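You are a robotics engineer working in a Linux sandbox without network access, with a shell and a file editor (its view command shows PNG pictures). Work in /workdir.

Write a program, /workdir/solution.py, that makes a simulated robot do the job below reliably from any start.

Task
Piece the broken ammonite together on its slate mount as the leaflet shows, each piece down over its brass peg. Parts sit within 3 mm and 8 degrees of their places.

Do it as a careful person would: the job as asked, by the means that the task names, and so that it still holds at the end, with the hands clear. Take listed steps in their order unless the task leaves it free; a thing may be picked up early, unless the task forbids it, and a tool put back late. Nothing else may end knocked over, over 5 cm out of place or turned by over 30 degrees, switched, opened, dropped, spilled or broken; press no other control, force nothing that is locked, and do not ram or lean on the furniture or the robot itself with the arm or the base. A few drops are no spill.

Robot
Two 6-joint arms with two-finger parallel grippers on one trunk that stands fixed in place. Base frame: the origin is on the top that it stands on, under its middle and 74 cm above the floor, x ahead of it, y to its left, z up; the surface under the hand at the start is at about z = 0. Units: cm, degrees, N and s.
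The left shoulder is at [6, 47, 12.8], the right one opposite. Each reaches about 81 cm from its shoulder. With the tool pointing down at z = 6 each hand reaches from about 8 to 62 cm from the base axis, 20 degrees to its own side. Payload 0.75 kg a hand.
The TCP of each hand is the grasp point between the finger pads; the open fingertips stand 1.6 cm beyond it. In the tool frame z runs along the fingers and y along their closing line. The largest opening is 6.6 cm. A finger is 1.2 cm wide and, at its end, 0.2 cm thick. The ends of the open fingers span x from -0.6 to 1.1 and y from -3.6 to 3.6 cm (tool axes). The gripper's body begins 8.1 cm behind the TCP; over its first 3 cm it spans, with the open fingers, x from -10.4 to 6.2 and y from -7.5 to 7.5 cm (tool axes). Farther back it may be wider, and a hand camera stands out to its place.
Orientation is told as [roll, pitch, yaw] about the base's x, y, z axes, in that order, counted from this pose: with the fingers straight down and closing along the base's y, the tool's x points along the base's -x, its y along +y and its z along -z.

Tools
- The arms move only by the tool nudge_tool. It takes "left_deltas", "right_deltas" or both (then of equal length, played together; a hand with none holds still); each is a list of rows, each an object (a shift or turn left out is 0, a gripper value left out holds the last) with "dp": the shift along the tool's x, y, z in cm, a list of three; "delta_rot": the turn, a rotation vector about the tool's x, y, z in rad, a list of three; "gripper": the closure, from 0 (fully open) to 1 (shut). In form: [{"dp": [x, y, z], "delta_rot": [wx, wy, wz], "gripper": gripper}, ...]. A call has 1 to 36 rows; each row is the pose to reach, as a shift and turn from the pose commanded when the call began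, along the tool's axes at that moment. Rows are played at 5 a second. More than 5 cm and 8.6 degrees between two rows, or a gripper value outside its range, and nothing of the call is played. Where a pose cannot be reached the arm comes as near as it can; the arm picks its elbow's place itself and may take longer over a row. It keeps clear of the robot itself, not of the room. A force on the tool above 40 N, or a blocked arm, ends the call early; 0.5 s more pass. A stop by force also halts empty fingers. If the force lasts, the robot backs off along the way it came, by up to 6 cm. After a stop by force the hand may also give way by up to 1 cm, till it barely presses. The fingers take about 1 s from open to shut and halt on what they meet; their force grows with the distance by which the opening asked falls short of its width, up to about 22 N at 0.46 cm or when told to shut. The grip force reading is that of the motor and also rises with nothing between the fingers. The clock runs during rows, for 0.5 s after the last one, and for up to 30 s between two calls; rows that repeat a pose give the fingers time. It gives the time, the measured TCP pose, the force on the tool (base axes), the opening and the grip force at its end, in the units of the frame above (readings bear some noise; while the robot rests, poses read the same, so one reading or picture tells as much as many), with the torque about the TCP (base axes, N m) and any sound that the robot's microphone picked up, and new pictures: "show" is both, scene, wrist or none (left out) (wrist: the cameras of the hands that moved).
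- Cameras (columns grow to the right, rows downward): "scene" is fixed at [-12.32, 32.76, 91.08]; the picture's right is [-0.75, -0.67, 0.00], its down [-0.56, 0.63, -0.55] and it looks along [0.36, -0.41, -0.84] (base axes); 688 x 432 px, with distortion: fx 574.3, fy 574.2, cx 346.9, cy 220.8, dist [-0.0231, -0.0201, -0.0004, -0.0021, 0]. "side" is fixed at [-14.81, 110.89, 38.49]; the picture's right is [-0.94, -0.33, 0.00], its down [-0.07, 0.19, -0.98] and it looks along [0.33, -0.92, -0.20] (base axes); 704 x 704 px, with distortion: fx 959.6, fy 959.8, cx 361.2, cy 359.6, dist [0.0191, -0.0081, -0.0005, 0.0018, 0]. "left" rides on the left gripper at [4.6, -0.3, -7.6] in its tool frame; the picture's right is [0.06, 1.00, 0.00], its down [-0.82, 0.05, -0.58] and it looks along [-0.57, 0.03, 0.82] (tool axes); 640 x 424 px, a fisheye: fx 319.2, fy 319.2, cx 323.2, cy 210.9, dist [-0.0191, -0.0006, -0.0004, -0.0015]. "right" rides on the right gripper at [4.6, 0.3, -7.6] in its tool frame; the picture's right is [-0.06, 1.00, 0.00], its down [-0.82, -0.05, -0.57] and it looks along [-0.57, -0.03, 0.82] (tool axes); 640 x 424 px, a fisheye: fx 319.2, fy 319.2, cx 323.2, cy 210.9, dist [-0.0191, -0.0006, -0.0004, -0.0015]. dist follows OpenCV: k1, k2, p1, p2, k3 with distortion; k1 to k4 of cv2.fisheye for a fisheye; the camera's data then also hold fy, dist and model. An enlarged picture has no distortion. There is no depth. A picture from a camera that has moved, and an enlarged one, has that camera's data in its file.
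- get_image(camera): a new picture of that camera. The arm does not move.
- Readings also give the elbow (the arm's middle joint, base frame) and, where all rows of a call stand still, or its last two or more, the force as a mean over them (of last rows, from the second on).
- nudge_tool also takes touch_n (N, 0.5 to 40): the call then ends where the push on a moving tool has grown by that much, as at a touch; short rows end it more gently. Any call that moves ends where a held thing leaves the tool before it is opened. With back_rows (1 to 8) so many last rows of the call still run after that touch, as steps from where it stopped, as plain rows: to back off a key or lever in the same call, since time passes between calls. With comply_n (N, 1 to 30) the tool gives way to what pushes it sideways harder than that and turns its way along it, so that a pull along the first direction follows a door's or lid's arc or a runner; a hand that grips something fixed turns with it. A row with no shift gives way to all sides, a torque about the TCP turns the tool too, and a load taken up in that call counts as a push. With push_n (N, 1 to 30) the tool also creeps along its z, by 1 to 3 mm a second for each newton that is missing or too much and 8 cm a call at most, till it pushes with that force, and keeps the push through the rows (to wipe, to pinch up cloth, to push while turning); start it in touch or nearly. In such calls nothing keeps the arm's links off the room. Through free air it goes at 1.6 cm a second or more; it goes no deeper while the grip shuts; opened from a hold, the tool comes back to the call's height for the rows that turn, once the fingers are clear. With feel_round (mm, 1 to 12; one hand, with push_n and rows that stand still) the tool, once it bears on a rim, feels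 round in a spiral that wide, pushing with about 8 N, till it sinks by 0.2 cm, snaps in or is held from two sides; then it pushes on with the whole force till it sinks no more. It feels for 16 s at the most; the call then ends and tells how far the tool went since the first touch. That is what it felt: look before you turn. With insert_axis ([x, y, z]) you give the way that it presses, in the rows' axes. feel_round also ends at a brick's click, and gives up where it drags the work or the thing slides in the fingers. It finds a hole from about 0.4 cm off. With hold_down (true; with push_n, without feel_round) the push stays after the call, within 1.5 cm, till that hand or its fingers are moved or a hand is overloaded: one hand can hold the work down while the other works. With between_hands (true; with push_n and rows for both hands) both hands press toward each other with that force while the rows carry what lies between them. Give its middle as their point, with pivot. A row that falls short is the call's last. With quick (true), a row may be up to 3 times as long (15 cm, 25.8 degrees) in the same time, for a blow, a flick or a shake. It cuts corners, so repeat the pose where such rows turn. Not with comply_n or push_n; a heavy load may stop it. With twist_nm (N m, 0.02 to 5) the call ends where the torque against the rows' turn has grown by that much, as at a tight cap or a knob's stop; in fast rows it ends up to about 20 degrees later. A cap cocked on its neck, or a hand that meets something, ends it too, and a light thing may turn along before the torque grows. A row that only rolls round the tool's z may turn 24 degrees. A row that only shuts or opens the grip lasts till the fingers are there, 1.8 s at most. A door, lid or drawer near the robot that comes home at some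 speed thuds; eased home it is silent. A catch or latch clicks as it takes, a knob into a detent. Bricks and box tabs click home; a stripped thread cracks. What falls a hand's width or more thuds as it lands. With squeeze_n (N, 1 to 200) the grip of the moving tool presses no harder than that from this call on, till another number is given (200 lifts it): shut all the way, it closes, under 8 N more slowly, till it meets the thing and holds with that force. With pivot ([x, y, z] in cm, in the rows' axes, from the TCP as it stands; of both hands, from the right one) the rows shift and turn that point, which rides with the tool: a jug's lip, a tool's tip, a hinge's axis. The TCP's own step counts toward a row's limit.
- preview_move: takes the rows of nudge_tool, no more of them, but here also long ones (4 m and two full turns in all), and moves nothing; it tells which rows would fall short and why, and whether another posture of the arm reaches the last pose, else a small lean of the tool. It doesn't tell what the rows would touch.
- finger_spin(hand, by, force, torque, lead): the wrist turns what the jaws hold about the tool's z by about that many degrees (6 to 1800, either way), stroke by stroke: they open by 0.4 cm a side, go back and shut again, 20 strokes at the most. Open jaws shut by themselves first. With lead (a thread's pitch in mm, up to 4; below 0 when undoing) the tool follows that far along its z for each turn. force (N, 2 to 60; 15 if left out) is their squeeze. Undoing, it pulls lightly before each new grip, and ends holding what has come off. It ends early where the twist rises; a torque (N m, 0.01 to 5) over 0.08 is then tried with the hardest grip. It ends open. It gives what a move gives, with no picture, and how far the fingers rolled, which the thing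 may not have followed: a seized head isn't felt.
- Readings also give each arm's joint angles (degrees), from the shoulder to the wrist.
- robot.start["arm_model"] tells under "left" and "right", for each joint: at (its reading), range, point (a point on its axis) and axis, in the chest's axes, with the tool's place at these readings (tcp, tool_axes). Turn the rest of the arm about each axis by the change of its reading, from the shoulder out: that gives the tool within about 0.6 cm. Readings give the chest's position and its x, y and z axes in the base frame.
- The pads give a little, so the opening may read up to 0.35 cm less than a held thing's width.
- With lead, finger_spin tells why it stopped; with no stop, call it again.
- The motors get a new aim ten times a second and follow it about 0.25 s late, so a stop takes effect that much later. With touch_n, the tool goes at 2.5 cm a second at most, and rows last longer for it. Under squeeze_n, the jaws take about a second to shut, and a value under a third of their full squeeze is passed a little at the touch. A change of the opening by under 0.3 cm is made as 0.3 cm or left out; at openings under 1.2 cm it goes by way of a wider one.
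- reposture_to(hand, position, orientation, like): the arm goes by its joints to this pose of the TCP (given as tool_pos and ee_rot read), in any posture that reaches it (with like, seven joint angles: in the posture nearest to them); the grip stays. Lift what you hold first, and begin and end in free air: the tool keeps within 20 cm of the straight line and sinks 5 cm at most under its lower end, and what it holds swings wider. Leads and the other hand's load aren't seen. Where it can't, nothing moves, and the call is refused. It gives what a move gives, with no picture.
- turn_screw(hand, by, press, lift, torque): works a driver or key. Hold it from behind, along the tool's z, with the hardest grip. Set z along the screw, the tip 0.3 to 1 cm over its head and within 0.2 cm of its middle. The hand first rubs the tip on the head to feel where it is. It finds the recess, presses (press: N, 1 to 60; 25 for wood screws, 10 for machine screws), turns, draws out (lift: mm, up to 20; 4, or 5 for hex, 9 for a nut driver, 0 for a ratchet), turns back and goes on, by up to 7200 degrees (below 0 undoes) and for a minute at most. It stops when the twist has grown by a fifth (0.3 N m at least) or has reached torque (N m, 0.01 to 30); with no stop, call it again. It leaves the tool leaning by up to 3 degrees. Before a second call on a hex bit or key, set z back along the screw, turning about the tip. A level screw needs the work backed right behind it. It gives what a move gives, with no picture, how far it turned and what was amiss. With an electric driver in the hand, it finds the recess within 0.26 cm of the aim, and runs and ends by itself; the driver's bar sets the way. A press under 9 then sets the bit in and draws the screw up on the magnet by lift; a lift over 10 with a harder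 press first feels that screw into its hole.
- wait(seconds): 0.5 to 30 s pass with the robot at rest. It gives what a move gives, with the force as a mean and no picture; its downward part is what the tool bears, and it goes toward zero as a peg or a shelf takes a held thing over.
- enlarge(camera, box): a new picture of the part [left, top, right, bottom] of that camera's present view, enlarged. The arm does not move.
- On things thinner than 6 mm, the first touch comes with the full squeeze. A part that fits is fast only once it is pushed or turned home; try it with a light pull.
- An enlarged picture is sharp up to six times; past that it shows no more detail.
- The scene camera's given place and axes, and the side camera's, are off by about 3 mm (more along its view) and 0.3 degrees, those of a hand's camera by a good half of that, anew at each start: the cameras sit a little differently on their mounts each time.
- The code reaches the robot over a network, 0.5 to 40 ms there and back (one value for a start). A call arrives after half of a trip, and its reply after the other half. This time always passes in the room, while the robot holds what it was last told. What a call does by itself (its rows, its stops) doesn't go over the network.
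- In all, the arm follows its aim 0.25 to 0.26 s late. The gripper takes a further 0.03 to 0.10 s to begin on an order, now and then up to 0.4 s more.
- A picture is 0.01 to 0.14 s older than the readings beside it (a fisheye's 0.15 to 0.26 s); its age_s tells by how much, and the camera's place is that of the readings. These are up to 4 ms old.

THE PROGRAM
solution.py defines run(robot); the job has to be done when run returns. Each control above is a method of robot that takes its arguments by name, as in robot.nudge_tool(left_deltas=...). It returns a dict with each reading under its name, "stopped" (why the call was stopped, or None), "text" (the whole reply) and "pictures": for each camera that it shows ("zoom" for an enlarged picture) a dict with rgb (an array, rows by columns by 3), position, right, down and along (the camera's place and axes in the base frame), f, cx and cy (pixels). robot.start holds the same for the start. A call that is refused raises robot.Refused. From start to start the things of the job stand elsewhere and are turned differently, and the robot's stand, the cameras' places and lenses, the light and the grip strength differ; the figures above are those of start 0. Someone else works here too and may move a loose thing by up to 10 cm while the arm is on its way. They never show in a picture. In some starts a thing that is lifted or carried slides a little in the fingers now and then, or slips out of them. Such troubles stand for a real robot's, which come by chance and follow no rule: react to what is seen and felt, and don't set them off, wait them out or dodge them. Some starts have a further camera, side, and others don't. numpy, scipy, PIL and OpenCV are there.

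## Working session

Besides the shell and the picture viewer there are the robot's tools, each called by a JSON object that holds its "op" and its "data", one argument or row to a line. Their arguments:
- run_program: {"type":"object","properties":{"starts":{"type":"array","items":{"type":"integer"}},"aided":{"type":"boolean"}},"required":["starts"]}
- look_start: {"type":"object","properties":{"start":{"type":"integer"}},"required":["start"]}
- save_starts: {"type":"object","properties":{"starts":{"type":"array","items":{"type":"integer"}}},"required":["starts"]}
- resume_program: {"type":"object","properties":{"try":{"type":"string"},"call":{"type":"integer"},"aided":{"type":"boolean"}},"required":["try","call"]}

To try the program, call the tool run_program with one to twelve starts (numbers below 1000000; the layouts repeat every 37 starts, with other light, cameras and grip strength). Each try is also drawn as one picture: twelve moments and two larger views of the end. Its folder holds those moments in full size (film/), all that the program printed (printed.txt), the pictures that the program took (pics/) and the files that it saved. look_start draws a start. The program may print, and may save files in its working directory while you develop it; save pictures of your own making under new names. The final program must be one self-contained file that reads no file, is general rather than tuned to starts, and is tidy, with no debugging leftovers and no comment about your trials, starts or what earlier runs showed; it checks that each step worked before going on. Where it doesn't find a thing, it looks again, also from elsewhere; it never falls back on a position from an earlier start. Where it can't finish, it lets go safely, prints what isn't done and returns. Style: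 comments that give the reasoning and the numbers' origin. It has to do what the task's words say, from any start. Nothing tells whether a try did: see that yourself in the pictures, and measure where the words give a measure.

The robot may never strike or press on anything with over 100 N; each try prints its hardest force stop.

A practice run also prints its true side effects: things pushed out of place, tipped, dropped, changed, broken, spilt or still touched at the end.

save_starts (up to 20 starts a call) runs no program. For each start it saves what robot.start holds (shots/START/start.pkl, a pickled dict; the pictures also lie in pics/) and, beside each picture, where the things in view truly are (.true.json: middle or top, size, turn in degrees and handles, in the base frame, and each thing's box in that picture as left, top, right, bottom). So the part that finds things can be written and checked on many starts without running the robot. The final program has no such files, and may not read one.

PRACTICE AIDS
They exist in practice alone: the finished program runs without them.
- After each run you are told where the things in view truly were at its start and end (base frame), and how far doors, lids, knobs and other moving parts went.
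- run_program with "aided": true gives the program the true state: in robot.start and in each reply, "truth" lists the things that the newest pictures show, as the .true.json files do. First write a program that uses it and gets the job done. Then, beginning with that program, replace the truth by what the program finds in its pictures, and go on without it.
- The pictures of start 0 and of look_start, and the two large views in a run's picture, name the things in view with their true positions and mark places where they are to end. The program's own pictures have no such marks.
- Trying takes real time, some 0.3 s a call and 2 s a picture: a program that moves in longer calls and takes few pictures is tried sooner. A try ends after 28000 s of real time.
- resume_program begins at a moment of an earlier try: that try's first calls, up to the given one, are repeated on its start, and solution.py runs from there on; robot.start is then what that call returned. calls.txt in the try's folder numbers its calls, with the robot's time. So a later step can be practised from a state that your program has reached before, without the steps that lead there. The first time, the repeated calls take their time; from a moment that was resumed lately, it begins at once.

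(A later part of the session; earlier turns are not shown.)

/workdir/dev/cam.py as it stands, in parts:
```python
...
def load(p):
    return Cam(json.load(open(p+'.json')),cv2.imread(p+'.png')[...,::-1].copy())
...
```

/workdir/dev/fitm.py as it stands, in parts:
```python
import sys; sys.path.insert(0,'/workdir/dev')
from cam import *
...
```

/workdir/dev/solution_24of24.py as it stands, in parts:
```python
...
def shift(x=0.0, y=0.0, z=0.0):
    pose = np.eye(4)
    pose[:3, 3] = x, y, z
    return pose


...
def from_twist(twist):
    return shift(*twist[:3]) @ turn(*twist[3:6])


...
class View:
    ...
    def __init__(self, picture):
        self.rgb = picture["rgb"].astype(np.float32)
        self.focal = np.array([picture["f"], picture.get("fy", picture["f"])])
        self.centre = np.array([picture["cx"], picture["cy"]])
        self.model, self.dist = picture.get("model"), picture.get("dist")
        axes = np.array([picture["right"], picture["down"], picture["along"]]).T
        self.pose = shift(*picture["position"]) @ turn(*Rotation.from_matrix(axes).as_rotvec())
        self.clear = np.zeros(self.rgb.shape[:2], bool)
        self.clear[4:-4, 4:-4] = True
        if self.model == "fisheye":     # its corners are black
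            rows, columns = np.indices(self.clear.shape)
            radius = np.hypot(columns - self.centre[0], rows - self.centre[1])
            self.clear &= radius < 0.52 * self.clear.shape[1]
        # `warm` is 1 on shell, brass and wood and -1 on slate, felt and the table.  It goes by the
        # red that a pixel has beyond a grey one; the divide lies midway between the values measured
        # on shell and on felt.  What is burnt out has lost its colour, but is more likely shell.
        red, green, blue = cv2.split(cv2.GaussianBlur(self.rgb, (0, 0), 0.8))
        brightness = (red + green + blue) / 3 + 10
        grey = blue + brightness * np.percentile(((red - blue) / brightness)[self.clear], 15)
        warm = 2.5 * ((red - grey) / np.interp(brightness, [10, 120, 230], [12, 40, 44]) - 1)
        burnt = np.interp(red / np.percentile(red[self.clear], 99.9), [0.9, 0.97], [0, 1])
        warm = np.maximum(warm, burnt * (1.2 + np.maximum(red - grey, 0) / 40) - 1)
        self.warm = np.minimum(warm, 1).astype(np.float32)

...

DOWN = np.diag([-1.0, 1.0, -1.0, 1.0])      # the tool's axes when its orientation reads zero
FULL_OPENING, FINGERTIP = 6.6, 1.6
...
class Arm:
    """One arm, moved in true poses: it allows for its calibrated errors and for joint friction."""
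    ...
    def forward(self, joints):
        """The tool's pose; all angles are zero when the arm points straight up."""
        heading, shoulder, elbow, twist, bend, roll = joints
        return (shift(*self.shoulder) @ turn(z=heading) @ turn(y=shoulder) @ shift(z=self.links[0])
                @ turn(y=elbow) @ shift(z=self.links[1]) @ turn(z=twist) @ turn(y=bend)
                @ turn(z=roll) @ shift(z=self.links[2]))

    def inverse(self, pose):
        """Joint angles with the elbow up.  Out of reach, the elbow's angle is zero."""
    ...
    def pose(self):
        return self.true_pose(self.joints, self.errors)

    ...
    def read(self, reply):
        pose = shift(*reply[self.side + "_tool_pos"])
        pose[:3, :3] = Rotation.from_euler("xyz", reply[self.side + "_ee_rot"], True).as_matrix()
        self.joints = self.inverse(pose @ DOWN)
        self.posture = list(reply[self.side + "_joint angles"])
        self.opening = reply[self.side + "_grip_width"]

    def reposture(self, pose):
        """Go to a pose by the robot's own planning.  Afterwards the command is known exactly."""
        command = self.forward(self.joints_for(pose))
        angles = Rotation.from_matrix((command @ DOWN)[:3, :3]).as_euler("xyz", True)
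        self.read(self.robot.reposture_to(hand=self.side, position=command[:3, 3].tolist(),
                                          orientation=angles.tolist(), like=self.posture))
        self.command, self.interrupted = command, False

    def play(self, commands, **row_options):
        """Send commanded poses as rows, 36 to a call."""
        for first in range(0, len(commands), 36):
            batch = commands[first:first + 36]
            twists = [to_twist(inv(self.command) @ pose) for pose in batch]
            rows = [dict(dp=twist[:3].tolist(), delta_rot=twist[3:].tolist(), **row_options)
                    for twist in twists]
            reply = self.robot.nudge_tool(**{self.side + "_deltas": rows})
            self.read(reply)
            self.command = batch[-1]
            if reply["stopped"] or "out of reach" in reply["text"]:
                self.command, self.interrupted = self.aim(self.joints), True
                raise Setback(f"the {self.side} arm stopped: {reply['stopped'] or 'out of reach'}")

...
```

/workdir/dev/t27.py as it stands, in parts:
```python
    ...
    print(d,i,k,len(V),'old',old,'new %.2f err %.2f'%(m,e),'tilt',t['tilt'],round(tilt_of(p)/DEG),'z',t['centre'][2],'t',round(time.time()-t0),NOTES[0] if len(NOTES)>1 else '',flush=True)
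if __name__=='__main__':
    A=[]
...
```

{"op": "run_program", "data": {
  "starts": [1003,1012,1009,204,205,206],
  "aided": true
}}

```text
start 1003: the program ran to its end; ended at 825 s after 376 calls; force stops 4, the hardest at 65 N; side effects: none; picture: runs/032_start1003/film.png
truly, at the start (base frame, cm): slate mount middle [33.5, 4.8, 1.8], turned -87.0 degrees; ammonite piece middle [44.1, -28.8, 2.8], turned -119.0 degrees; ammonite piece middle [36.5, 37.3, 2.7], turned 20.0 degrees; ammonite piece middle [26.0, 27.7, 2.5], turned -110.0 degrees; ammonite piece middle [13.2, -16.5, 1.6], turned 114.0 degrees; ammonite piece middle [34.2, -28.9, 2.2], turned 70.0 degrees; ammonite piece middle [41.9, 24.9, 2.1], turned 27.0 degrees; ammonite piece middle [26.3, -29.0, 2.0], turned -33.0 degrees; ammonite piece middle [25.3, 37.1, 1.9], turned 44.0 degrees; ammonite piece middle [34.3, 26.9, 1.8], turned -75.0 degrees; duster middle [29.7, -49.6, 2.3], its own corners [[35.3, -48.7, 0.1], [30.0, -58.4, 0.8], [25.6, -58.2, 0.1], [31.3, -38.8, 0.9]], 19% lying open; fossil board middle [33.3, 31.8, 0.4], turned -90.0 degrees; fossil board middle [34.3, -23.3, 0.4], turned -93.0 degrees
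truly, at the end (base frame, cm): slate mount middle [33.6, 4.7, 1.8], turned -87.0 degrees; ammonite piece middle [44.1, -28.8, 2.8], turned -119.0 degrees; ammonite piece middle [28.7, 49.0, 1.9], turned 46.0 degrees; ammonite piece middle [31.2, 13.0, 3.3], turned 27.0 degrees; ammonite piece middle [37.5, 12.6, 3.2], turned -25.0 degrees; ammonite piece middle [40.8, 8.0, 3.0], turned -77.0 degrees; ammonite piece middle [39.3, 3.0, 2.9], turned -129.0 degrees; ammonite piece middle [34.9, 1.4, 2.8], turned -180.0 degrees; ammonite piece middle [31.4, 3.5, 2.7], turned 126.0 degrees; ammonite piece middle [31.0, 7.4, 2.6], turned 76.0 degrees; duster middle [29.7, -49.6, 2.3], its own corners [[35.3, -48.7, 0.1], [30.0, -58.4, 0.8], [25.6, -58.2, 0.1], [31.3, -38.8, 0.9]], 19% lying open; fossil board middle [33.3, 31.8, 0.4], turned -90.0 degrees; fossil board middle [34.3, -23.3, 0.4], turned -93.0 degrees
piece 7: it sits too deep or too far askew in the fingers
piece 8: the left arm stopped: stopped in row 6 (left hand): the held thing left the tool; the commanded pose is now the measured one
piece 8: it sits too deep or too far askew in the fingers
piece 8: it sits too deep or too far askew in the fingers
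piece 8: the left arm stopped: stopped in row 5 (left hand): the force on the tool passed its limit at 50 N (the readings are from after the stop); the commanded pose is now the measured one
piece 8: the left arm stopped: stopped in row 4 (left hand): the force on the tool passed its limit at 65 N (the readings are from after the stop); the commanded pose is now the measured one
piece 8: the left arm stopped: stopped in row 4 (left hand): the force on the tool passed its limit at 56 N (the readings are from after the stop); the commanded pose is now the measured one
piece 8: the left arm stopped: stopped in row 4 (left hand): the force on the tool passed its limit at 53 N (the readings are from after the stop); the commanded pose is now the measured one
Not done: these pieces are not seated (1 is the smallest): 8, 9.
calls 377 pics 112 cpu 35

start 1012: the program ran to its end; ended at 1629 s after 729 calls; force stops 0; side effects: none; picture: runs/032_start1012/film.png
truly, at the start (base frame, cm): slate mount middle [31.9, -5.6, 1.8], turned 4.0 degrees; ammonite piece middle [48.1, -39.3, 2.5], turned 85.0 degrees; ammonite piece middle [39.7, 26.3, 2.7], turned 8.0 degrees; ammonite piece middle [26.1, 18.3, 2.5], turned -112.0 degrees; ammonite piece middle [26.4, -25.6, 2.4], turned 160.0 degrees; ammonite piece middle [34.5, -35.1, 2.2], turned 80.0 degrees; ammonite piece middle [44.9, 16.0, 2.1], turned 96.0 degrees; ammonite piece middle [25.7, -39.7, 2.0], turned -30.0 degrees; ammonite piece middle [27.1, 28.6, 1.9], turned 158.0 degrees; ammonite piece middle [34.4, 17.2, 1.8], turned -77.0 degrees; ammonite leaflet middle [59.9, 0.3, 13.3], turned -95.0 degrees; fossil board middle [33.6, 22.1, 0.4], turned -92.0 degrees; fossil board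 middle [33.5, -33.5, 0.4], turned -90.0 degrees
truly, at the end (base frame, cm): slate mount middle [31.9, -5.6, 1.8], turned 4.0 degrees; ammonite piece middle [36.7, -11.0, 3.6], turned -139.0 degrees; ammonite piece middle [28.9, -12.6, 3.5], turned 170.0 degrees; ammonite piece middle [23.6, -8.0, 3.3], turned 117.0 degrees; ammonite piece middle [23.9, -1.7, 3.2], turned 63.0 degrees; ammonite piece middle [28.6, 1.7, 3.0], turned 14.0 degrees; ammonite piece middle [33.6, 0.2, 2.9], turned -39.0 degrees; ammonite piece middle [35.2, -4.2, 2.8], turned -91.0 degrees; ammonite piece middle [33.1, -7.8, 2.7], turned -142.0 degrees; ammonite piece middle [29.3, -8.2, 2.6], turned 166.0 degrees; duster middle [29.7, -59.6, 2.3], its own corners [[35.3, -58.7, 0.1], [30.0, -68.4, 0.8], [25.6, -68.2, 0.1], [31.3, -48.8, 0.9]], 19% lying open; fossil board middle [33.9, -33.2, 0.4], turned -91.0 degrees; fossil board middle [33.8, 22.1, 0.4], turned -92.0 degrees
piece 2: it sits too deep or too far askew in the fingers
piece 2: it sits too deep or too far askew in the fingers
piece 2: it sits too deep or too far askew in the fingers
piece 5: it sits too deep or too far askew in the fingers
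piece 5: it sits too deep or too far askew in the fingers
piece 5: it sits too deep or too far askew in the fingers
piece 5: it sits too deep or too far askew in the fingers
piece 5: it sits too deep or too far askew in the fingers
piece 5: it sits too deep or too far askew in the fingers
piece 6: it sits too deep or too far askew in the fingers
piece 8: it sits too deep or too far askew in the fingers
piece 9: it sits too deep or too far askew in the fingers
All nine pieces sit on their pegs.
calls 730 pics 210 cpu 62

start 1009: the program ran to its end; ended at 1125 s after 531 calls; force stops 0; side effects: none; picture: runs/032_start1009/film.png
truly, at the start (base frame, cm): slate mount middle [28.6, -8.4, 1.8], turned 2.0 degrees; ammonite piece middle [39.3, -40.9, 2.8], turned 6.0 degrees; ammonite piece middle [39.3, 26.0, 2.7], turned 10.0 degrees; ammonite piece middle [27.3, 18.7, 2.5], turned 72.0 degrees; ammonite piece middle [21.6, -28.1, 2.4], turned -31.0 degrees; ammonite piece middle [32.1, -29.7, 2.2], turned 160.0 degrees; ammonite piece middle [40.8, 13.3, 2.1], turned 10.0 degrees; ammonite piece middle [25.8, -39.7, 2.0], turned -30.0 degrees; ammonite piece middle [28.5, 28.7, 1.9], turned -87.0 degrees; ammonite piece middle [44.2, 7.1, 1.0], turned 8.0 degrees; fossil board middle [33.5, 21.5, 0.4], turned -90.0 degrees; fossil board middle [33.5, -33.5, 0.4], turned -90.0 degrees; ammonite leaflet middle [62.2, -4.9, 13.3], turned -88.0 degrees
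truly, at the end (base frame, cm): slate mount middle [28.6, -8.4, 1.8], turned 2.0 degrees; ammonite piece middle [33.2, -14.0, 3.6], turned -140.0 degrees; ammonite piece middle [25.4, -15.3, 3.5], turned 168.0 degrees; ammonite piece middle [20.3, -10.6, 3.3], turned 115.0 degrees; ammonite piece middle [20.8, -4.2, 3.2], turned 64.0 degrees; ammonite piece middle [25.6, -1.0, 3.0], turned 12.0 degrees; ammonite piece middle [30.5, -2.7, 2.9], turned -40.0 degrees; ammonite piece middle [32.0, -7.1, 2.8], turned -92.0 degrees; ammonite piece middle [29.7, -10.5, 2.7], turned -144.0 degrees; ammonite piece middle [25.9, -10.9, 2.6], turned 165.0 degrees; duster middle [29.7, -59.6, 2.3], its own corners [[35.3, -58.7, 0.1], [30.1, -68.4, 0.8], [25.6, -68.2, 0.1], [31.3, -48.8, 0.9]], 19% lying open; fossil board middle [33.5, -33.6, 0.4], turned -90.0 degrees; fossil board middle [34.0, 21.1, 0.4], turned -90.0 degrees
piece 2: it sits too deep or too far askew in the fingers
piece 5: it sits too deep or too far askew in the fingers
piece 7: it sits too deep or too far askew in the fingers
piece 8: it sits too deep or too far askew in the fingers
All nine pieces sit on their pegs.
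calls 532 pics 156 cpu 51

start 204: the program ran to its end; ended at 1109 s after 495 calls; force stops 0; side effects: none; picture: runs/032_start204/film.png
truly, at the start (base frame, cm): slate mount middle [32.5, -6.0, 1.8], turned -90.0 degrees; ammonite piece middle [46.4, -38.3, 2.8], turned 180.0 degrees; ammonite piece middle [36.1, 25.5, 2.7], turned 157.0 degrees; ammonite piece middle [26.1, 17.4, 2.5], turned -110.0 degrees; ammonite piece middle [16.0, -27.0, 1.6], turned -81.0 degrees; ammonite piece middle [42.4, -23.0, 2.2], turned 2.0 degrees; ammonite piece middle [44.5, 11.5, 2.1], turned 155.0 degrees; ammonite piece middle [25.8, -39.7, 2.0], turned -30.0 degrees; ammonite piece middle [26.7, 27.7, 1.9], turned 160.0 degrees; ammonite piece middle [34.5, 16.6, 1.8], turned -75.0 degrees; fossil board middle [33.5, 21.5, 0.4], turned -90.0 degrees; ammonite leaflet middle [60.9, -9.5, 13.3], turned -87.0 degrees; fossil board middle [33.5, -33.5, 0.4], turned -90.0 degrees
truly, at the end (base frame, cm): slate mount middle [32.3, -5.0, 1.8], turned -89.0 degrees; ammonite piece middle [26.5, -9.4, 3.6], turned 129.0 degrees; ammonite piece middle [25.4, -1.6, 3.5], turned 77.0 degrees; ammonite piece middle [30.3, 3.5, 3.3], turned 25.0 degrees; ammonite piece middle [36.6, 2.8, 3.2], turned -27.0 degrees; ammonite piece middle [39.7, -2.1, 3.0], turned -79.0 degrees; ammonite piece middle [37.9, -6.9, 2.9], turned -130.0 degrees; ammonite piece middle [33.5, -8.3, 2.8], turned 176.0 degrees; ammonite piece middle [30.1, -6.0, 2.7], turned 125.0 degrees; ammonite piece middle [29.8, -2.3, 2.6], turned 74.0 degrees; duster middle [29.7, -59.6, 2.3], its own corners [[35.3, -58.7, 0.1], [30.1, -68.4, 0.8], [25.6, -68.2, 0.1], [31.3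, -48.8, 0.9]], 19% lying open; fossil board middle [33.5, -33.5, 0.4], turned -90.0 degrees; fossil board middle [33.6, 21.4, 0.4], turned -90.0 degrees
piece 1: the left arm is held up by something
piece 4: it clings to a finger
piece 7: it sits too deep or too far askew in the fingers
piece 7: it sits too deep or too far askew in the fingers
piece 7: it sits too deep or too far askew in the fingers
All nine pieces sit on their pegs.
calls 496 pics 148 cpu 95

start 205: the program ran to its end; ended at 988 s after 475 calls; force stops 0; side effects: none; picture: runs/032_start205/film.png
truly, at the start (base frame, cm): slate mount middle [33.1, -5.6, 1.8], turned -88.0 degrees; ammonite piece middle [44.8, -37.0, 2.8], turned 27.0 degrees; ammonite piece middle [45.6, 27.6, 2.7], turned 110.0 degrees; ammonite piece middle [26.1, 17.4, 2.5], turned -110.0 degrees; ammonite piece middle [22.2, -27.6, 2.4], turned -99.0 degrees; ammonite piece middle [44.6, -26.5, 2.2], turned -115.0 degrees; ammonite piece middle [44.9, 16.9, 2.1], turned 43.0 degrees; ammonite piece middle [25.8, -39.7, 2.0], turned -30.0 degrees; ammonite piece middle [36.7, 14.4, 1.9], turned -106.0 degrees; ammonite piece middle [34.9, 21.6, 1.8], turned 69.0 degrees; fossil board middle [33.5, 21.5, 0.4], turned -90.0 degrees; ammonite leaflet middle [62.1, -9.1, 13.3], turned -90.0 degrees; fossil board middle [33.5, -33.5, 0.4], turned -90.0 degrees
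truly, at the end (base frame, cm): slate mount middle [33.1, -5.7, 1.8], turned -88.0 degrees; ammonite piece middle [27.6, -10.3, 3.6], turned 130.0 degrees; ammonite piece middle [26.2, -2.6, 3.5], turned 78.0 degrees; ammonite piece middle [30.9, 2.7, 3.3], turned 27.0 degrees; ammonite piece middle [37.3, 2.2, 3.2], turned -26.0 degrees; ammonite piece middle [40.5, -2.5, 3.0], turned -78.0 degrees; ammonite piece middle [38.8, -7.4, 2.9], turned -129.0 degrees; ammonite piece middle [34.4, -9.0, 2.8], turned 179.0 degrees; ammonite piece middle [31.0, -6.8, 2.7], turned 125.0 degrees; ammonite piece middle [30.6, -3.0, 2.6], turned 73.0 degrees; duster middle [29.7, -59.6, 2.3], its own corners [[35.3, -58.7, 0.1], [30.1, -68.4, 0.8], [25.6, -68.2, 0.1], [31.3, -48.8, 0.9]], 19% lying open; fossil board middle [33.7, -33.4, 0.4], turned -90.0 degrees; fossil board middle [33.8, 21.4, 0.4], turned -90.0 degrees
piece 8: it sits too deep or too far askew in the fingers
piece 8: it sits too deep or too far askew in the fingers
piece 8: it sits too deep or too far askew in the fingers
piece 8: it sits too deep or too far askew in the fingers
All nine pieces sit on their pegs.
calls 476 pics 143 cpu 43

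start 206: the program ran to its end; ended at 1289 s after 601 calls; force stops 0; side effects: none; picture: runs/032_start206/film.png
truly, at the start (base frame, cm): slate mount middle [32.2, -5.2, 1.8], turned -90.0 degrees; ammonite piece middle [58.3, -35.0, 2.0], turned -158.0 degrees; ammonite piece middle [39.3, 26.0, 2.7], turned 10.0 degrees; ammonite piece middle [26.1, 17.4, 2.5], turned -110.0 degrees; ammonite piece middle [25.9, -25.9, 2.4], turned -80.0 degrees; ammonite piece middle [33.1, -29.9, 2.2], turned 58.0 degrees; ammonite piece middle [45.0, 17.2, 2.1], turned -138.0 degrees; ammonite piece middle [26.0, -40.2, 2.0], turned -35.0 degrees; ammonite piece middle [30.9, 28.5, 1.9], turned -95.0 degrees; ammonite piece middle [35.7, 15.1, 1.8], turned 121.0 degrees; fossil board middle [33.5, 21.5, 0.4], turned -90.0 degrees; ammonite leaflet middle [62.0, -0.6, 13.3], turned -88.0 degrees; fossil board middle [34.2, -34.8, 0.4], turned -95.0 degrees
truly, at the end (base frame, cm): slate mount middle [32.2, -5.2, 1.8], turned -90.0 degrees; ammonite piece middle [26.5, -9.7, 3.6], turned 128.0 degrees; ammonite piece middle [25.4, -1.9, 3.5], turned 76.0 degrees; ammonite piece middle [30.3, 3.2, 3.3], turned 24.0 degrees; ammonite piece middle [36.6, 2.5, 3.2], turned -27.0 degrees; ammonite piece middle [39.7, -2.3, 3.0], turned -80.0 degrees; ammonite piece middle [37.8, -7.2, 2.9], turned -131.0 degrees; ammonite piece middle [33.4, -8.5, 2.8], turned 177.0 degrees; ammonite piece middle [30.0, -6.2, 2.7], turned 125.0 degrees; ammonite piece middle [29.8, -2.4, 2.6], turned 72.0 degrees; duster middle [29.7, -59.6, 2.3], its own corners [[35.3, -58.7, 0.1], [30.1, -68.4, 0.8], [25.6, -68.2, 0.1], [31.3, -48.8, 0.9]], 19% lying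 open; fossil board middle [34.5, -34.8, 0.4], turned -95.0 degrees; fossil board middle [33.6, 21.4, 0.4], turned -90.0 degrees
piece 1: it clings to a finger
piece 5: the right arm stopped: stopped in row 7 (right hand): the held thing left the tool; the commanded pose is now the measured one
piece 5: it sits too deep or too far askew in the fingers
piece 5: it sits too deep or too far askew in the fingers
piece 6: the right arm stopped: stopped in row 10 (right hand): the held thing left the tool; the commanded pose is now the measured one
piece 6: the right arm stopped: stopped in row 5 (right hand): the held thing left the tool; the commanded pose is now the measured one
piece 8: it sits too deep or too far askew in the fingers
piece 8: it sits too deep or too far askew in the fingers
All nine pieces sit on their pegs.
calls 602 pics 176 cpu 59
```

```bash
cd /workdir; n=$(grep -n "PLAN 7" runs/032_start1003/notes.txt | head -1 | cut -d: -f1); tail -n +$n runs/032_start1003/notes.txt | cut -c1-150; python - <<'E'
import pickle,numpy as np
np.set_printoptions(precision=1,suppress=True,linewidth=200)
L=pickle.load(open('/workdir/runs/032_start1003/log.pkl','rb'))
for i in range(len(L)-24,len(L)):
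    n,kw,d,_=L[i]
    if 'left_tool_pos' in d and n!='get_image': print(i,n[:5],len(kw.get('left_deltas',[])),np.array(d['left_tool_pos']),np.array(d['left_ee_rot']),np.array(d['left_joint angles']),np.array(d['left_wrist_force']),d['left_grip_width'],(d['stopped'] or '')[:18])
E
```

```text
[282] PLAN 7 left lean 0.35 opening 5.82 seat
[286] sight 7 0.98 [35.2  38.56  0.95] tilt 0.06 roll -0.06 moved 0.23
[289] at grasp [ 0.08 -0.09  1.02] 5.81 short -1.72
[291] in hand 3.63 [-0.03 -0.08 -0.01  0.58  0.83 -0.7 ] 0.75 0.82
[293] in hand 3.63 [-0.   -0.01 -0.02 -0.27 -0.6  -0.05] 0.80 0.80
[294] STOPPED stopped in row 6 (left hand): the held thing left the tool; the commanded pose is now the measured one
[294] SETBACK piece 8 the left arm stopped: stopped in row 6 (left hand): the held thing left the tool; the commanded pose is now the measured one
[302] inspect 0 0 1362
[302] inspect 1 0 1495
[302] inspect 2 0 1806
[302] inspect 3 0 2167
[302] inspect 4 0 2014
[302] inspect 5 0 3605
[302] inspect 6 0 198
[308] sight 7 0.97 [27.64 50.41  0.07] tilt 0.05 roll 0.02 moved 16.35
[308] PLAN 7 left lean 0.05 opening 5.82 seat
[313] sight 7 0.89 [27.71 50.49  0.12] tilt 0.11 roll -0.05 moved 0.14
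[316] at grasp [0.07 0.02 1.03] 5.84 short -1.73
[318] in hand 3.63 [-0.04 -0.08 -0.05 -0.07 -0.39 -0.88] 0.79 0.79
[320] in hand 3.63 [ 0.03  0.09 -0.01  2.95  0.41  0.18] 0.71 0.84
[322] in hand 3.63 [-0.02 -0.01  0.01 -0.52 -0.4  -0.08] 0.87 0.87
[322] mount 60 61 [-0.04  0.05 -0.02 -0.03  0.02 -0.06]
[322] SEATCHECK 7 jut 0.22 lean 2.23 True [-62.18  36.89  81.63  -0.66  63.88  46.09]
[322] SETBACK piece 8 it sits too deep or too far askew in the fingers
[326] laid [ 0.    0.11 -0.18  0.41 -0.12  0.1 ] -0.18
[338] sight 7 0.91 [27.61 50.47  0.05] tilt 0.08 roll -0.06 moved 0.22
[338] PLAN 7 left lean 0.08 opening 5.82 seat
[343] sight 7 0.96 [27.67 50.51  0.16] tilt 0.08 roll -0.04 moved 0.15
[346] at grasp [0.03 0.05 0.99] 5.81 short -1.69
[348] in hand 3.66 [-0.02 -0.02 -0.06  2.29  0.01 -0.2 ] 0.62 0.88
[350] in hand 3.66 [-0.01 -0.01 -0.01 -0.43 -0.32 -0.21] 0.87 0.87
[352] in hand 3.66 [-0.   -0.01 -0.   -0.42 -0.2  -0.01] 0.81 0.81
[352] mount 58 59 [-0.01  0.   -0.02 -0.02  0.01  0.02]
[352] SEATCHECK 7 jut 0.17 lean 1.84 True [-62.4   36.87  81.58  -0.21  63.77  46.1 ]
[352] SETBACK piece 8 it sits too deep or too far askew in the fingers
[356] STOPPED stopped in row 5 (left hand): the force on the tool passed its limit at 50 N (the readings are from after the stop); the commanded pose 
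[356] SETBACK piece 8 the left arm stopped: stopped in row 5 (left hand): the force on the tool passed its limit at 50 N (the readings are from after 
[360] STOPPED stopped in row 4 (left hand): the force on the tool passed its limit at 65 N (the readings are from after the stop); the commanded pose 
[360] SETBACK piece 8 the left arm stopped: stopped in row 4 (left hand): the force on the tool passed its limit at 65 N (the readings are from after 
[364] STOPPED stopped in row 4 (left hand): the force on the tool passed its limit at 56 N (the readings are from after the stop); the commanded pose 
[364] SETBACK piece 8 the left arm stopped: stopped in row 4 (left hand): the force on the tool passed its limit at 56 N (the readings are from after 
[368] STOPPED stopped in row 4 (left hand): the force on the tool passed its limit at 53 N (the readings are from after the stop); the commanded pose 
[368] SETBACK piece 8 the left arm stopped: stopped in row 4 (left hand): the force on the tool passed its limit at 53 N (the readings are from after 
[370] laid [ 0.48 -0.21 -0.31  0.16 -0.32  0.4 ] -0.31
353 nudge 7 [20.5  7.1  9.8] [  -2.1    1.3 -108.2] [ 69.6  17.9   0.   91.2   0.8  73.3 -38.9] [ 0.2  0.7 -6.7] 3.66 
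354 nudge 25 [29.2 49.8  8.6] [  -2.8    0.3 -142.6] [  -4.6  -15.6    0.   135.1   -2.9   61.8 -145.9] [-4.7 -1.1 -2.3] 3.66 
355 nudge 8 [29.3 49.6  3.1] [  -2.7    0.5 -142.6] [  -4.4   -8.1    0.   140.7   -3.3   48.5 -144.7] [-0.6  1.5 20. ] 3.7 
356 nudge 9 [29.3 49.7  3. ] [  -2.4    0.6 -142.6] [  -4.6   -8.2    0.   140.8   -3.1   48.2 -145.1] [-1.6  0.3  4.6] 3.7 stopped in row 5 (
357 nudge 10 [29.4 49.7 10.1] [  -2.4    0.7 -141.9] [  -4.5  -17.1    0.   133.2   -2.7   64.7 -145.2] [ 0.4  0.6 -7.4] 3.7 
358 nudge 10 [29.3 49.7  8.6] [  -2.7    0.4 -142.1] [  -4.4  -15.7    0.   135.    -2.8   61.7 -145.2] [ 0.6 -0.1  1.2] 3.7 
359 nudge 8 [29.2 49.6  3. ] [  -2.6    0.2 -142.5] [  -4.4   -8.1    0.   140.7   -3.1   48.6 -144.9] [-2.   1.  17.5] 3.7 
360 nudge 8 [29.2 49.6  3. ] [  -2.5    0.4 -142.7] [  -4.5   -8.2    0.   140.9   -3.1   48.4 -145.1] [-3.4 -0.6  5.9] 3.7 stopped in row 4 (
361 nudge 10 [29.5 49.6 10.2] [  -2.1    0.5 -142.7] [  -4.6  -17.2    0.   132.9   -2.3   65.  -146.3] [ 0.1 -0.9 -7.3] 3.7 
362 nudge 10 [29.3 49.6  8.6] [  -2.7    0.3 -142.2] [  -4.4  -15.4    0.   134.9   -2.8   61.7 -145.3] [0.4 0.2 0.9] 3.7 
363 nudge 8 [29.1 49.6  3. ] [  -2.6    0.1 -142.6] [  -4.4   -8.2    0.   140.9   -3.    48.6 -145.1] [-1.7 -2.1 18.1] 3.7 
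364 nudge 8 [29.1 49.6  3. ] [  -2.5    0.4 -142.7] [  -4.4   -8.4    0.   141.1   -3.1   48.3 -145.1] [-2.6 -0.1  4.8] 3.7 stopped in row 4 (
365 nudge 10 [29.5 49.6 10.4] [  -2.1    1.  -142.2] [  -4.4  -17.5    0.   132.9   -2.5   65.  -145.6] [-0.1  0.1 -6.5] 3.7 
366 nudge 10 [29.4 49.7  8.6] [  -2.6    0.3 -142.3] [  -4.6  -15.4    0.   134.9   -2.7   61.6 -145.6] [ 1.1 -0.2  0.9] 3.7 
367 nudge 8 [29.  49.6  3. ] [  -2.6    0.  -142.6] [  -4.6   -8.3    0.   141.    -3.    48.7 -145.3] [-1.7  0.5 14.5] 3.7 
368 nudge 8 [29.1 49.6  3. ] [  -2.6    0.3 -142.8] [  -4.5   -8.4    0.   141.1   -3.2   48.4 -145.1] [-1.3 -1.1  5.9] 3.7 stopped in row 4 (
369 nudge 6 [29.7 49.7  4.9] [  -2.2    1.  -142.8] [  -4.5  -10.7    0.   138.8   -3.1   52.3 -145.4] [-0.5 -0.3 -7.8] 3.7 
370 nudge 10 [28.6 49.5  3. ] [  -2.4    0.  -142.4] [  -4.5   -9.1    0.   141.9   -2.7   48.5 -145.1] [-0.8 -0.7 16.5] 3.7 
371 nudge 5 [28.6 49.4  3. ] [  -2.2    0.4 -142.3] [  -4.5   -9.4    0.   142.2   -2.7   48.1 -145. ] [ 6.1  2.2 18.5] 3.7 
372 nudge 3 [28.6 49.5  3. ] [  -2.1    0.4 -142.3] [  -4.5   -9.4    0.   142.2   -2.7   48.1 -145. ] [ 0.  -0.4  0.6] 5.21 
373 nudge 15 [28.9 49.4 10.2] [  -2.1    0.7 -142.1] [  -4.1  -18.5    0.   134.2   -2.3   64.8 -145.3] [-0.3 -0.3 -4.8] 5.21 
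374 nudge 3 [28.9 49.4 10.3] [  -2.     0.7 -142.2] [  -4.1  -18.6    0.   134.    -2.3   65.1 -145.3] [-1.4  0.4 -4.4] 0.0 
375 nudge 3 [29.  49.4 10.4] [  -2.     0.8 -142.2] [  -4.1  -18.6    0.   133.9   -2.3   65.1 -145.3] [ 0.  -0.8 -3. ] 6.6 
376 nudge 30 [35.1 46.7 23.6] [ 1.4  1.3 -0.9] [  1.5 -12.1   0.  101.7  -1.4  91.7   0.5] [-5.9  0.7 -3.8] 6.6 
```

View /workdir/runs/032_start1003/film.png

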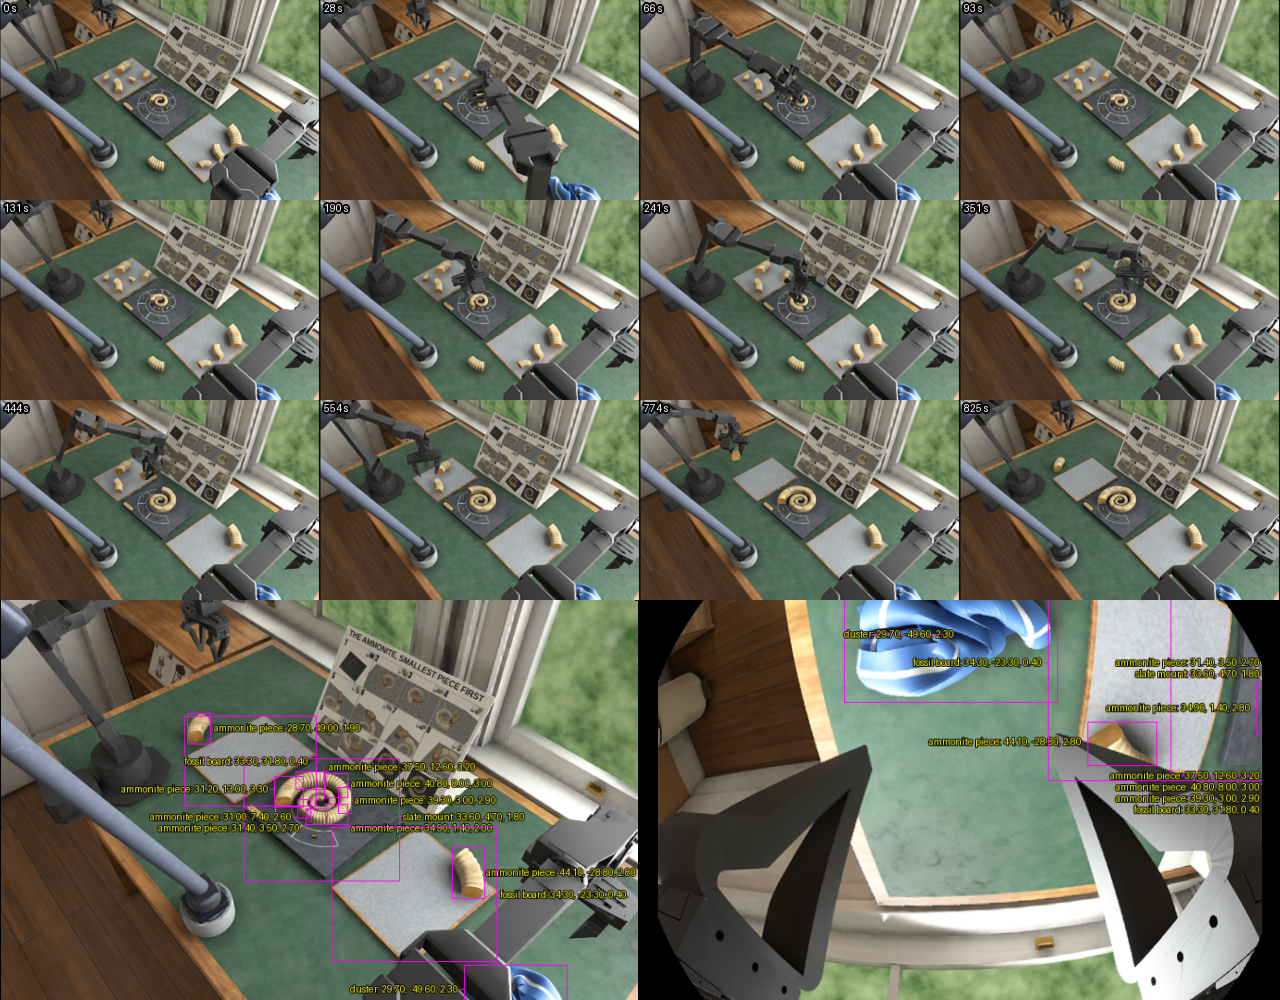

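```bash
cd /workdir && sed -n 1,62p src/c_arm.py; sed -n 111,124p src/c_arm.py; cat > dev/t40.py <<'E'
import pickle,numpy as np,sys,types
sys.path.insert(0,'/workdir/dev')
import solution_24of24 as S
np.set_printoptions(precision=2,suppress=True,linewidth=200)
def replay(run):
    L=pickle.load(open(f'/workdir/runs/{run}/log.pkl','rb'))
    R=types.SimpleNamespace(start=L[0][2])
    arms={s:S.Arm(R,s) for s in('left','right')}
    for i,(n,kw,d,kept) in enumerate(L):
        for v in kept.get('view',[]): arms[v['side']].errors=v['errors']
        for s,a in arms.items():
            if n=='reposture_to' and kw['hand']==s:
                P=S.shift(*kw['position']);P[:3,:3]=S.Rotation.from_euler('xyz',kw['orientation'],True).as_matrix();a.command=P@S.DOWN;a.read(d)
            elif s+'_deltas' in kw:
                r=kw[s+'_deltas'][-1];a.command=a.command@S.from_twist(np.r_[r['dp'],r['delta_rot']]);a.read(d)
                if d['stopped']: a.command=a.forward(a.joints)
                yield i,s,a,kw,d
if __name__=='__main__':
    for i,s,a,kw,d in replay(sys.argv[1]):
        if int(sys.argv[2])<=i<=int(sys.argv[3]):
            print(i,s[0],len(kw[s+'_deltas']),'true',a.pose[:3,3],'cmd-read z %.2f'%(a.command-a.forward(a.joints))[2,3],'lag',(a.inverse(a.command)-a.joints)[1:3]/S.DEG,'Fz',d[s+'_wrist_force'][2])
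E
python dev/t40.py 032_start1003 311 356
```

```text
# --------------------------------------------------------------------------------------------- arms

DOWN = np.diag([-1.0, 1.0, -1.0, 1.0])      # the tool's axes when its orientation reads zero
FULL_OPENING, FINGERTIP = 6.6, 1.6
JOINT_STOPS = np.array([172, 79, 163, 172, 123, 172]) * DEG     # their ranges, less 3 degrees
# A joint comes to rest short of its command: by the first row when its angle falls, by the second
# when it rises (measured with slow ramps; the shoulder's share is for a reach of 50 cm).
JOINT_LAG = np.array([[-0.17, -2.7, -0.75, -0.15, -0.25, -0.25],
                      [0.17, -0.3, -0.1, 0.15, 0.25, 0.25]]) * DEG
# Likely size of an arm's unknowns: six joint zeros, the sag of three joints, the place of the arm
# (it also takes up the other arm's error in heading) and the place of the camera on the hand.
UNKNOWNS = np.r_[spread_of(1.5 * DEG, 4), np.full(3, 0.5 * DEG), spread_of([1.5, 1.5, 0.1], 0.1),
                 spread_of(0.17, 0.2)]


class Setback(Exception):
    """One step went wrong; the piece is to be tried afresh."""


def line(start, end, stride, angle=8.4 * DEG, swing=0.0):
    """Poses along a straight line.  They turn about the vertical, so that a held piece stays
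    level; of the ways round, they take the one that comes nearest to `swing`."""
    for _ in range(3):
        swing += to_twist(end @ inv(turn(z=swing) @ start))[5]
    lean = to_twist(inv(turn(z=swing) @ start) @ end)[3:]
    way = end[:3, 3] - start[:3, 3]
    count = math.ceil(max(norm(way) / stride, (abs(swing) + norm(lean)) / angle, 1))
    poses = []
    for part in np.arange(1, count + 1) / count:
        poses.append(turn(z=part * swing) @ start @ turn(*part * lean))
        poses[-1][:3, 3] = start[:3, 3] + part * way
    return poses


class Arm:
    """One arm, moved in true poses: it allows for its calibrated errors and for joint friction."""

    def __init__(self, robot, side):
        self.robot, self.side = robot, side
        model = robot.start["arm_model"][side]
        corners = np.array([model["point"][i] for i in (1, 3, 5)] + [model["tcp"]])
        self.shoulder = corners[0] + robot.start["chest position"]
        self.links = norm(np.diff(corners, axis=0))
        self.errors = np.zeros(len(UNKNOWNS))
        self.lag, self.extra_lag, self.rising = JOINT_LAG.copy(), np.zeros(6), np.ones(6, int)
        self.read(robot.start)
        self.command = self.forward(self.joints)
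        self.interrupted = False    # if so, the command is known only roughly
        self.camera_mount = inv(self.command) @ View(robot.start["pictures"][side]).pose

    def forward(self, joints):
        """The tool's pose; all angles are zero when the arm points straight up."""
        heading, shoulder, elbow, twist, bend, roll = joints
        return (shift(*self.shoulder) @ turn(z=heading) @ turn(y=shoulder) @ shift(z=self.links[0])
                @ turn(y=elbow) @ shift(z=self.links[1]) @ turn(z=twist) @ turn(y=bend)
                @ turn(z=roll) @ shift(z=self.links[2]))

    def inverse(self, pose):
        """Joint angles with the elbow up.  Out of reach, the elbow's angle is zero."""
        upper, fore, hand = self.links
        x, y, z = pose[:3, 3] - hand * pose[:3, 2] - self.shoulder
        cosine = (x * x + y * y + z * z - upper ** 2 - fore ** 2) / (2 * upper * fore)
    def reposture(self, pose):
        """Go to a pose by the robot's own planning.  Afterwards the command is known exactly."""
        command = self.forward(self.joints_for(pose))
        angles = Rotation.from_matrix((command @ DOWN)[:3, :3]).as_euler("xyz", True)
        self.read(self.robot.reposture_to(hand=self.side, position=command[:3, 3].tolist(),
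                                          orientation=angles.tolist(), like=self.posture))
        self.command, self.interrupted = command, False

    def play(self, commands, **row_options):
        """Send commanded poses as rows, 36 to a call."""
        for first in range(0, len(commands), 36):
            batch = commands[first:first + 36]
            twists = [to_twist(inv(self.command) @ pose) for pose in batch]
            rows = [dict(dp=twist[:3].tolist(), delta_rot=twist[3:].tolist(), **row_options)Traceback (most recent call last):
  File "/workdir/dev/t40.py", line 19, in <module>
    for i,s,a,kw,d in replay(sys.argv[1]):
                      ~~~~~~^^^^^^^^^^^^^
  File "/workdir/dev/t40.py", line 8, in replay
    arms={s:S.Arm(R,s) for s in('left','right')}
            ~~~~~^^^^^
  File "/workdir/dev/solution_24of24.py", line 629, in __init__
    self.camera_mount = inv(self.command) @ View(robot.start["pictures"][side]).pose
                                            ~~~~^^^^^^^^^^^^^^^^^^^^^^^^^^^^^^^
  File "/workdir/dev/solution_24of24.py", line 193, in __init__
    self.rgb = picture["rgb"].astype(np.float32)
               ~~~~~~~^^^^^^^
KeyError: 'rgb'
```

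```bash
cd /workdir && sed -i "s|    R=types.SimpleNamespace(start=L\[0\]\[2\])|    R=types.SimpleNamespace(start=L[0][2])\n    for p in R.start['pictures'].values(): p['rgb']=np.ones((424,640,3))|" dev/t40.py && python dev/t40.py 032_start1003 311 356
```

```text
312 l 7 true [27.43 50.27  8.58] cmd-read z 0.40 lag [-1.06  0.06] Fz 0.6
314 l 3 true [27.41 50.37  8.57] cmd-read z 0.41 lag [-0.89 -0.1 ] Fz 1.2
315 l 6 true [27.57 50.31  6.77] cmd-read z -0.09 lag [0.17 0.05] Fz 3.4
316 l 10 true [27.63 50.4   1.62] cmd-read z -0.09 lag [0.13 0.1 ] Fz 3.0
317 l 3 true [27.59 50.43  1.58] cmd-read z -0.05 lag [0.05 0.08] Fz 9.6
319 l 7 true [27.48 50.51  2.88] cmd-read z 0.90 lag [-1.39 -0.84] Fz -6.4
321 l 31 true [19.04  7.77  8.03] cmd-read z 0.59 lag [-0.49 -0.48] Fz -2.2
323 l 7 true [19.02  7.6   9.91] cmd-read z 2.40 lag [-2.61 -0.93] Fz -7.2
324 l 26 true [27.77 50.5   8.59] cmd-read z 0.06 lag [-0.01 -0.12] Fz -0.4
325 l 8 true [27.77 50.26  2.76] cmd-read z -0.08 lag [ 0.19 -0.02] Fz 1.9
326 l 8 true [27.7  50.27  1.66] cmd-read z -0.09 lag [0.22 0.  ] Fz 9.4
327 l 5 true [27.69 50.3   1.64] cmd-read z -0.06 lag [ 0.14 -0.01] Fz 9.2
328 l 3 true [27.47 50.57  1.69] cmd-read z -0.11 lag [ 0.33 -0.11] Fz 8.7
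329 l 15 true [27.65 50.38  8.68] cmd-read z 0.83 lag [-1.1  -0.83] Fz -4.3
330 l 3 true [27.73 50.39  8.82] cmd-read z 0.69 lag [-1.03 -0.59] Fz -3.4
331 l 3 true [27.78 50.39  8.87] cmd-read z 0.64 lag [-0.98 -0.53] Fz -3.5
332 l 3 true [27.79 50.39  8.89] cmd-read z 0.62 lag [-0.98 -0.48] Fz -2.3
333 l 17 true [25.76 54.52 17.78] cmd-read z 0.88 lag [-0.84 -0.97] Fz -4.4
335 l 29 true [20.66 49.24 16.68] cmd-read z 0.27 lag [-0.63 -0.14] Fz 2.9
337 l 29 true [27.33 46.04 17.88] cmd-read z 0.44 lag [ 0.11 -0.83] Fz -1.5
339 l 36 true [29.27 46.89 13.28] cmd-read z -0.07 lag [-0.07  0.22] Fz 4.0
340 l 18 true [29.92 47.29 11.42] cmd-read z 0.08 lag [-0.16 -0.02] Fz 1.8
342 l 7 true [27.46 50.28  8.61] cmd-read z 0.43 lag [-1.08  0.01] Fz 0.6
344 l 3 true [27.41 50.3   8.59] cmd-read z 0.45 lag [-0.85 -0.24] Fz 1.1
345 l 6 true [27.56 50.41  6.75] cmd-read z -0.02 lag [ 0.1  -0.04] Fz 2.7
346 l 11 true [27.57 50.36  1.7 ] cmd-read z -0.06 lag [0.01 0.17] Fz 3.3
347 l 3 true [27.53 50.37  1.64] cmd-read z -0.00 lag [-0.12  0.14] Fz 5.2
349 l 7 true [27.43 50.34  2.89] cmd-read z 0.99 lag [-1.56 -0.9 ] Fz -7.2
351 l 30 true [19.36  7.72  8.29] cmd-read z 0.54 lag [-0.54 -0.28] Fz -0.7
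353 l 7 true [19.32  7.64  9.89] cmd-read z 2.39 lag [-2.63 -0.87] Fz -6.7
354 l 25 true [27.64 50.36  8.48] cmd-read z 0.51 lag [-0.16 -0.97] Fz -2.3
355 l 8 true [27.7  50.27  3.02] cmd-read z -0.25 lag [0.44 0.17] Fz 20.0
356 l 9 true [27.7  50.29  3.  ] cmd-read z 0.00 lag [-0.  0.] Fz 4.6
```

```bash
cd /workdir; python dev/t40.py 032_start1003 357 373; cat > dev/t41.py <<'E'
import glob,sys
from t40 import *
rows=[];free=[]
for r in sorted(glob.glob('/workdir/runs/02[4-8]*')+glob.glob('/workdir/runs/03[12]*')):
    r=r.split('/')[-1];prev={}
    for i,s,a,kw,d in replay(r):
        reach=np.hypot(*(a.pose[:2,3]-a.shoulder[:2]));F=d[s+'_wrist_force'][2];z=a.pose[2,3]
        if 'gripper' not in kw[s+'_deltas'][0]:
            if F>13: rows.append((round(reach),r,i,round(z,1),round((a.command-a.forward(a.joints))[2,3],2),F))
            if s in prev and prev[s]-z>1 and z>6.5: free.append((reach,F))
        prev[s]=z
for x in sorted(rows)[:40]:print(*x)
free=np.array(free)
for lo in range(10,70,10):
    m=(free[:,0]>=lo)&(free[:,0]<lo+10)
    if m.any():print(lo,m.sum(),np.percentile(free[m,1],[1,50,95,99,100]))
E
cd dev && python t41.py
```

```text
357 l 10 true [27.85 50.26 10.01] cmd-read z 0.74 lag [-1.18 -0.53] Fz -7.4
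358 l 10 true [27.69 50.26  8.56] cmd-read z -0.22 lag [0.31 0.22] Fz 1.2
359 l 8 true [27.61 50.22  3.  ] cmd-read z -0.51 lag [0.82 0.47] Fz 17.5
360 l 8 true [27.63 50.23  2.99] cmd-read z 0.00 lag [0. 0.] Fz 5.9
361 l 10 true [27.92 50.21 10.18] cmd-read z 0.79 lag [-1.26 -0.57] Fz -7.3
362 l 10 true [27.76 50.24  8.53] cmd-read z -0.23 lag [0.23 0.3 ] Fz 0.9
363 l 8 true [27.53 50.2   2.99] cmd-read z -0.46 lag [0.67 0.5 ] Fz 18.1
364 l 8 true [27.53 50.2   2.99] cmd-read z 0.00 lag [-0.  0.] Fz 4.8
365 l 10 true [27.94 50.2  10.34] cmd-read z 0.85 lag [-1.02 -0.89] Fz -6.5
366 l 10 true [27.78 50.3   8.49] cmd-read z -0.22 lag [0.33 0.2 ] Fz 0.9
367 l 8 true [27.47 50.24  2.99] cmd-read z -0.42 lag [0.68 0.4 ] Fz 14.5
368 l 8 true [27.5  50.25  2.99] cmd-read z 0.00 lag [-0.  0.] Fz 5.9
369 l 6 true [28.1  50.31  4.87] cmd-read z 0.78 lag [-1.04 -0.82] Fz -7.8
370 l 10 true [27.02 50.06  3.  ] cmd-read z -0.51 lag [0.92 0.39] Fz 16.5
371 l 5 true [27.01 50.05  2.98] cmd-read z -0.58 lag [0.52 1.01] Fz 18.5
372 l 3 true [27.02 50.07  2.99] cmd-read z -0.59 lag [0.55 1.01] Fz 0.6
373 l 15 true [27.3  49.96 10.1 ] cmd-read z 0.61 lag [-0.8 -0.6] Fz -4.8
20 032_start1003 85 2.4 -0.13 14.8
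21 032_start1003 370 3.0 -0.51 16.5
21 032_start1003 371 3.0 -0.58 18.5
21 032_start206 158 2.4 -0.27 16.3
22 032_start1003 355 3.0 -0.25 20.0
22 032_start1003 359 3.0 -0.51 17.5
22 032_start1003 363 3.0 -0.46 18.1
22 032_start1003 367 3.0 -0.42 14.5
22 032_start1009 213 2.4 -0.32 21.1
22 032_start205 122 2.5 -0.13 13.4
23 026_start186 308 2.7 -0.36 14.2
23 026_start190 173 2.8 -0.33 18.2
23 026_start190 174 2.8 -0.12 13.3
27 025_start185 280 3.1 -0.37 18.2
30 031_start1002 106 2.8 -0.34 13.4
31 024_start171 143 2.3 -0.93 30.6
32 027_start192 391 7.5 -0.71 16.9
32 032_start1009 293 2.4 -0.09 14.0
32 032_start206 239 2.4 -0.25 20.7
32 032_start206 278 2.5 -0.03 14.3
33 027_start193 476 2.5 -0.26 14.8
33 032_start1003 58 2.4 -0.18 14.0
34 027_start192 395 3.8 -0.78 19.6
35 027_start193 132 3.1 -1.02 31.4
35 027_start193 147 2.8 -0.7 23.5
35 027_start193 175 2.8 -0.56 22.8
35 027_start193 213 2.7 -0.53 22.0
35 027_start193 250 2.9 -0.8 25.5
35 027_start193 286 3.0 -0.83 22.6
35 027_start195 314 3.6 -0.86 27.2
35 027_start195 315 3.7 -0.12 13.3
36 027_start165 479 3.2 -0.78 25.7
36 027_start194 336 3.7 -0.77 22.7
36 032_start1009 370 2.5 -0.1 13.5
37 024_start173 347 4.3 -0.13 16.5
37 024_start179 224 3.9 -0.14 13.1
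37 025_start185 498 5.4 -0.94 34.9
37 025_start185 504 5.4 -1.08 27.6
37 025_start185 510 5.4 -1.2 31.7
37 025_start185 516 5.4 -0.93 27.8
10 41 [-0.3   1.5   2.9   3.14  3.3 ]
20 305 [-3.1  0.6  3.4  4.   4.7]
30 582 [-2.32  0.6   3.2   3.8  16.9 ]
40 704 [-2.5  0.1  3.   3.5 18.3]
50 619 [-4.18 -0.3   2.9   3.56 11.5 ]
60 48 [-3.15 -0.75  1.59  2.55  2.6 ]
```

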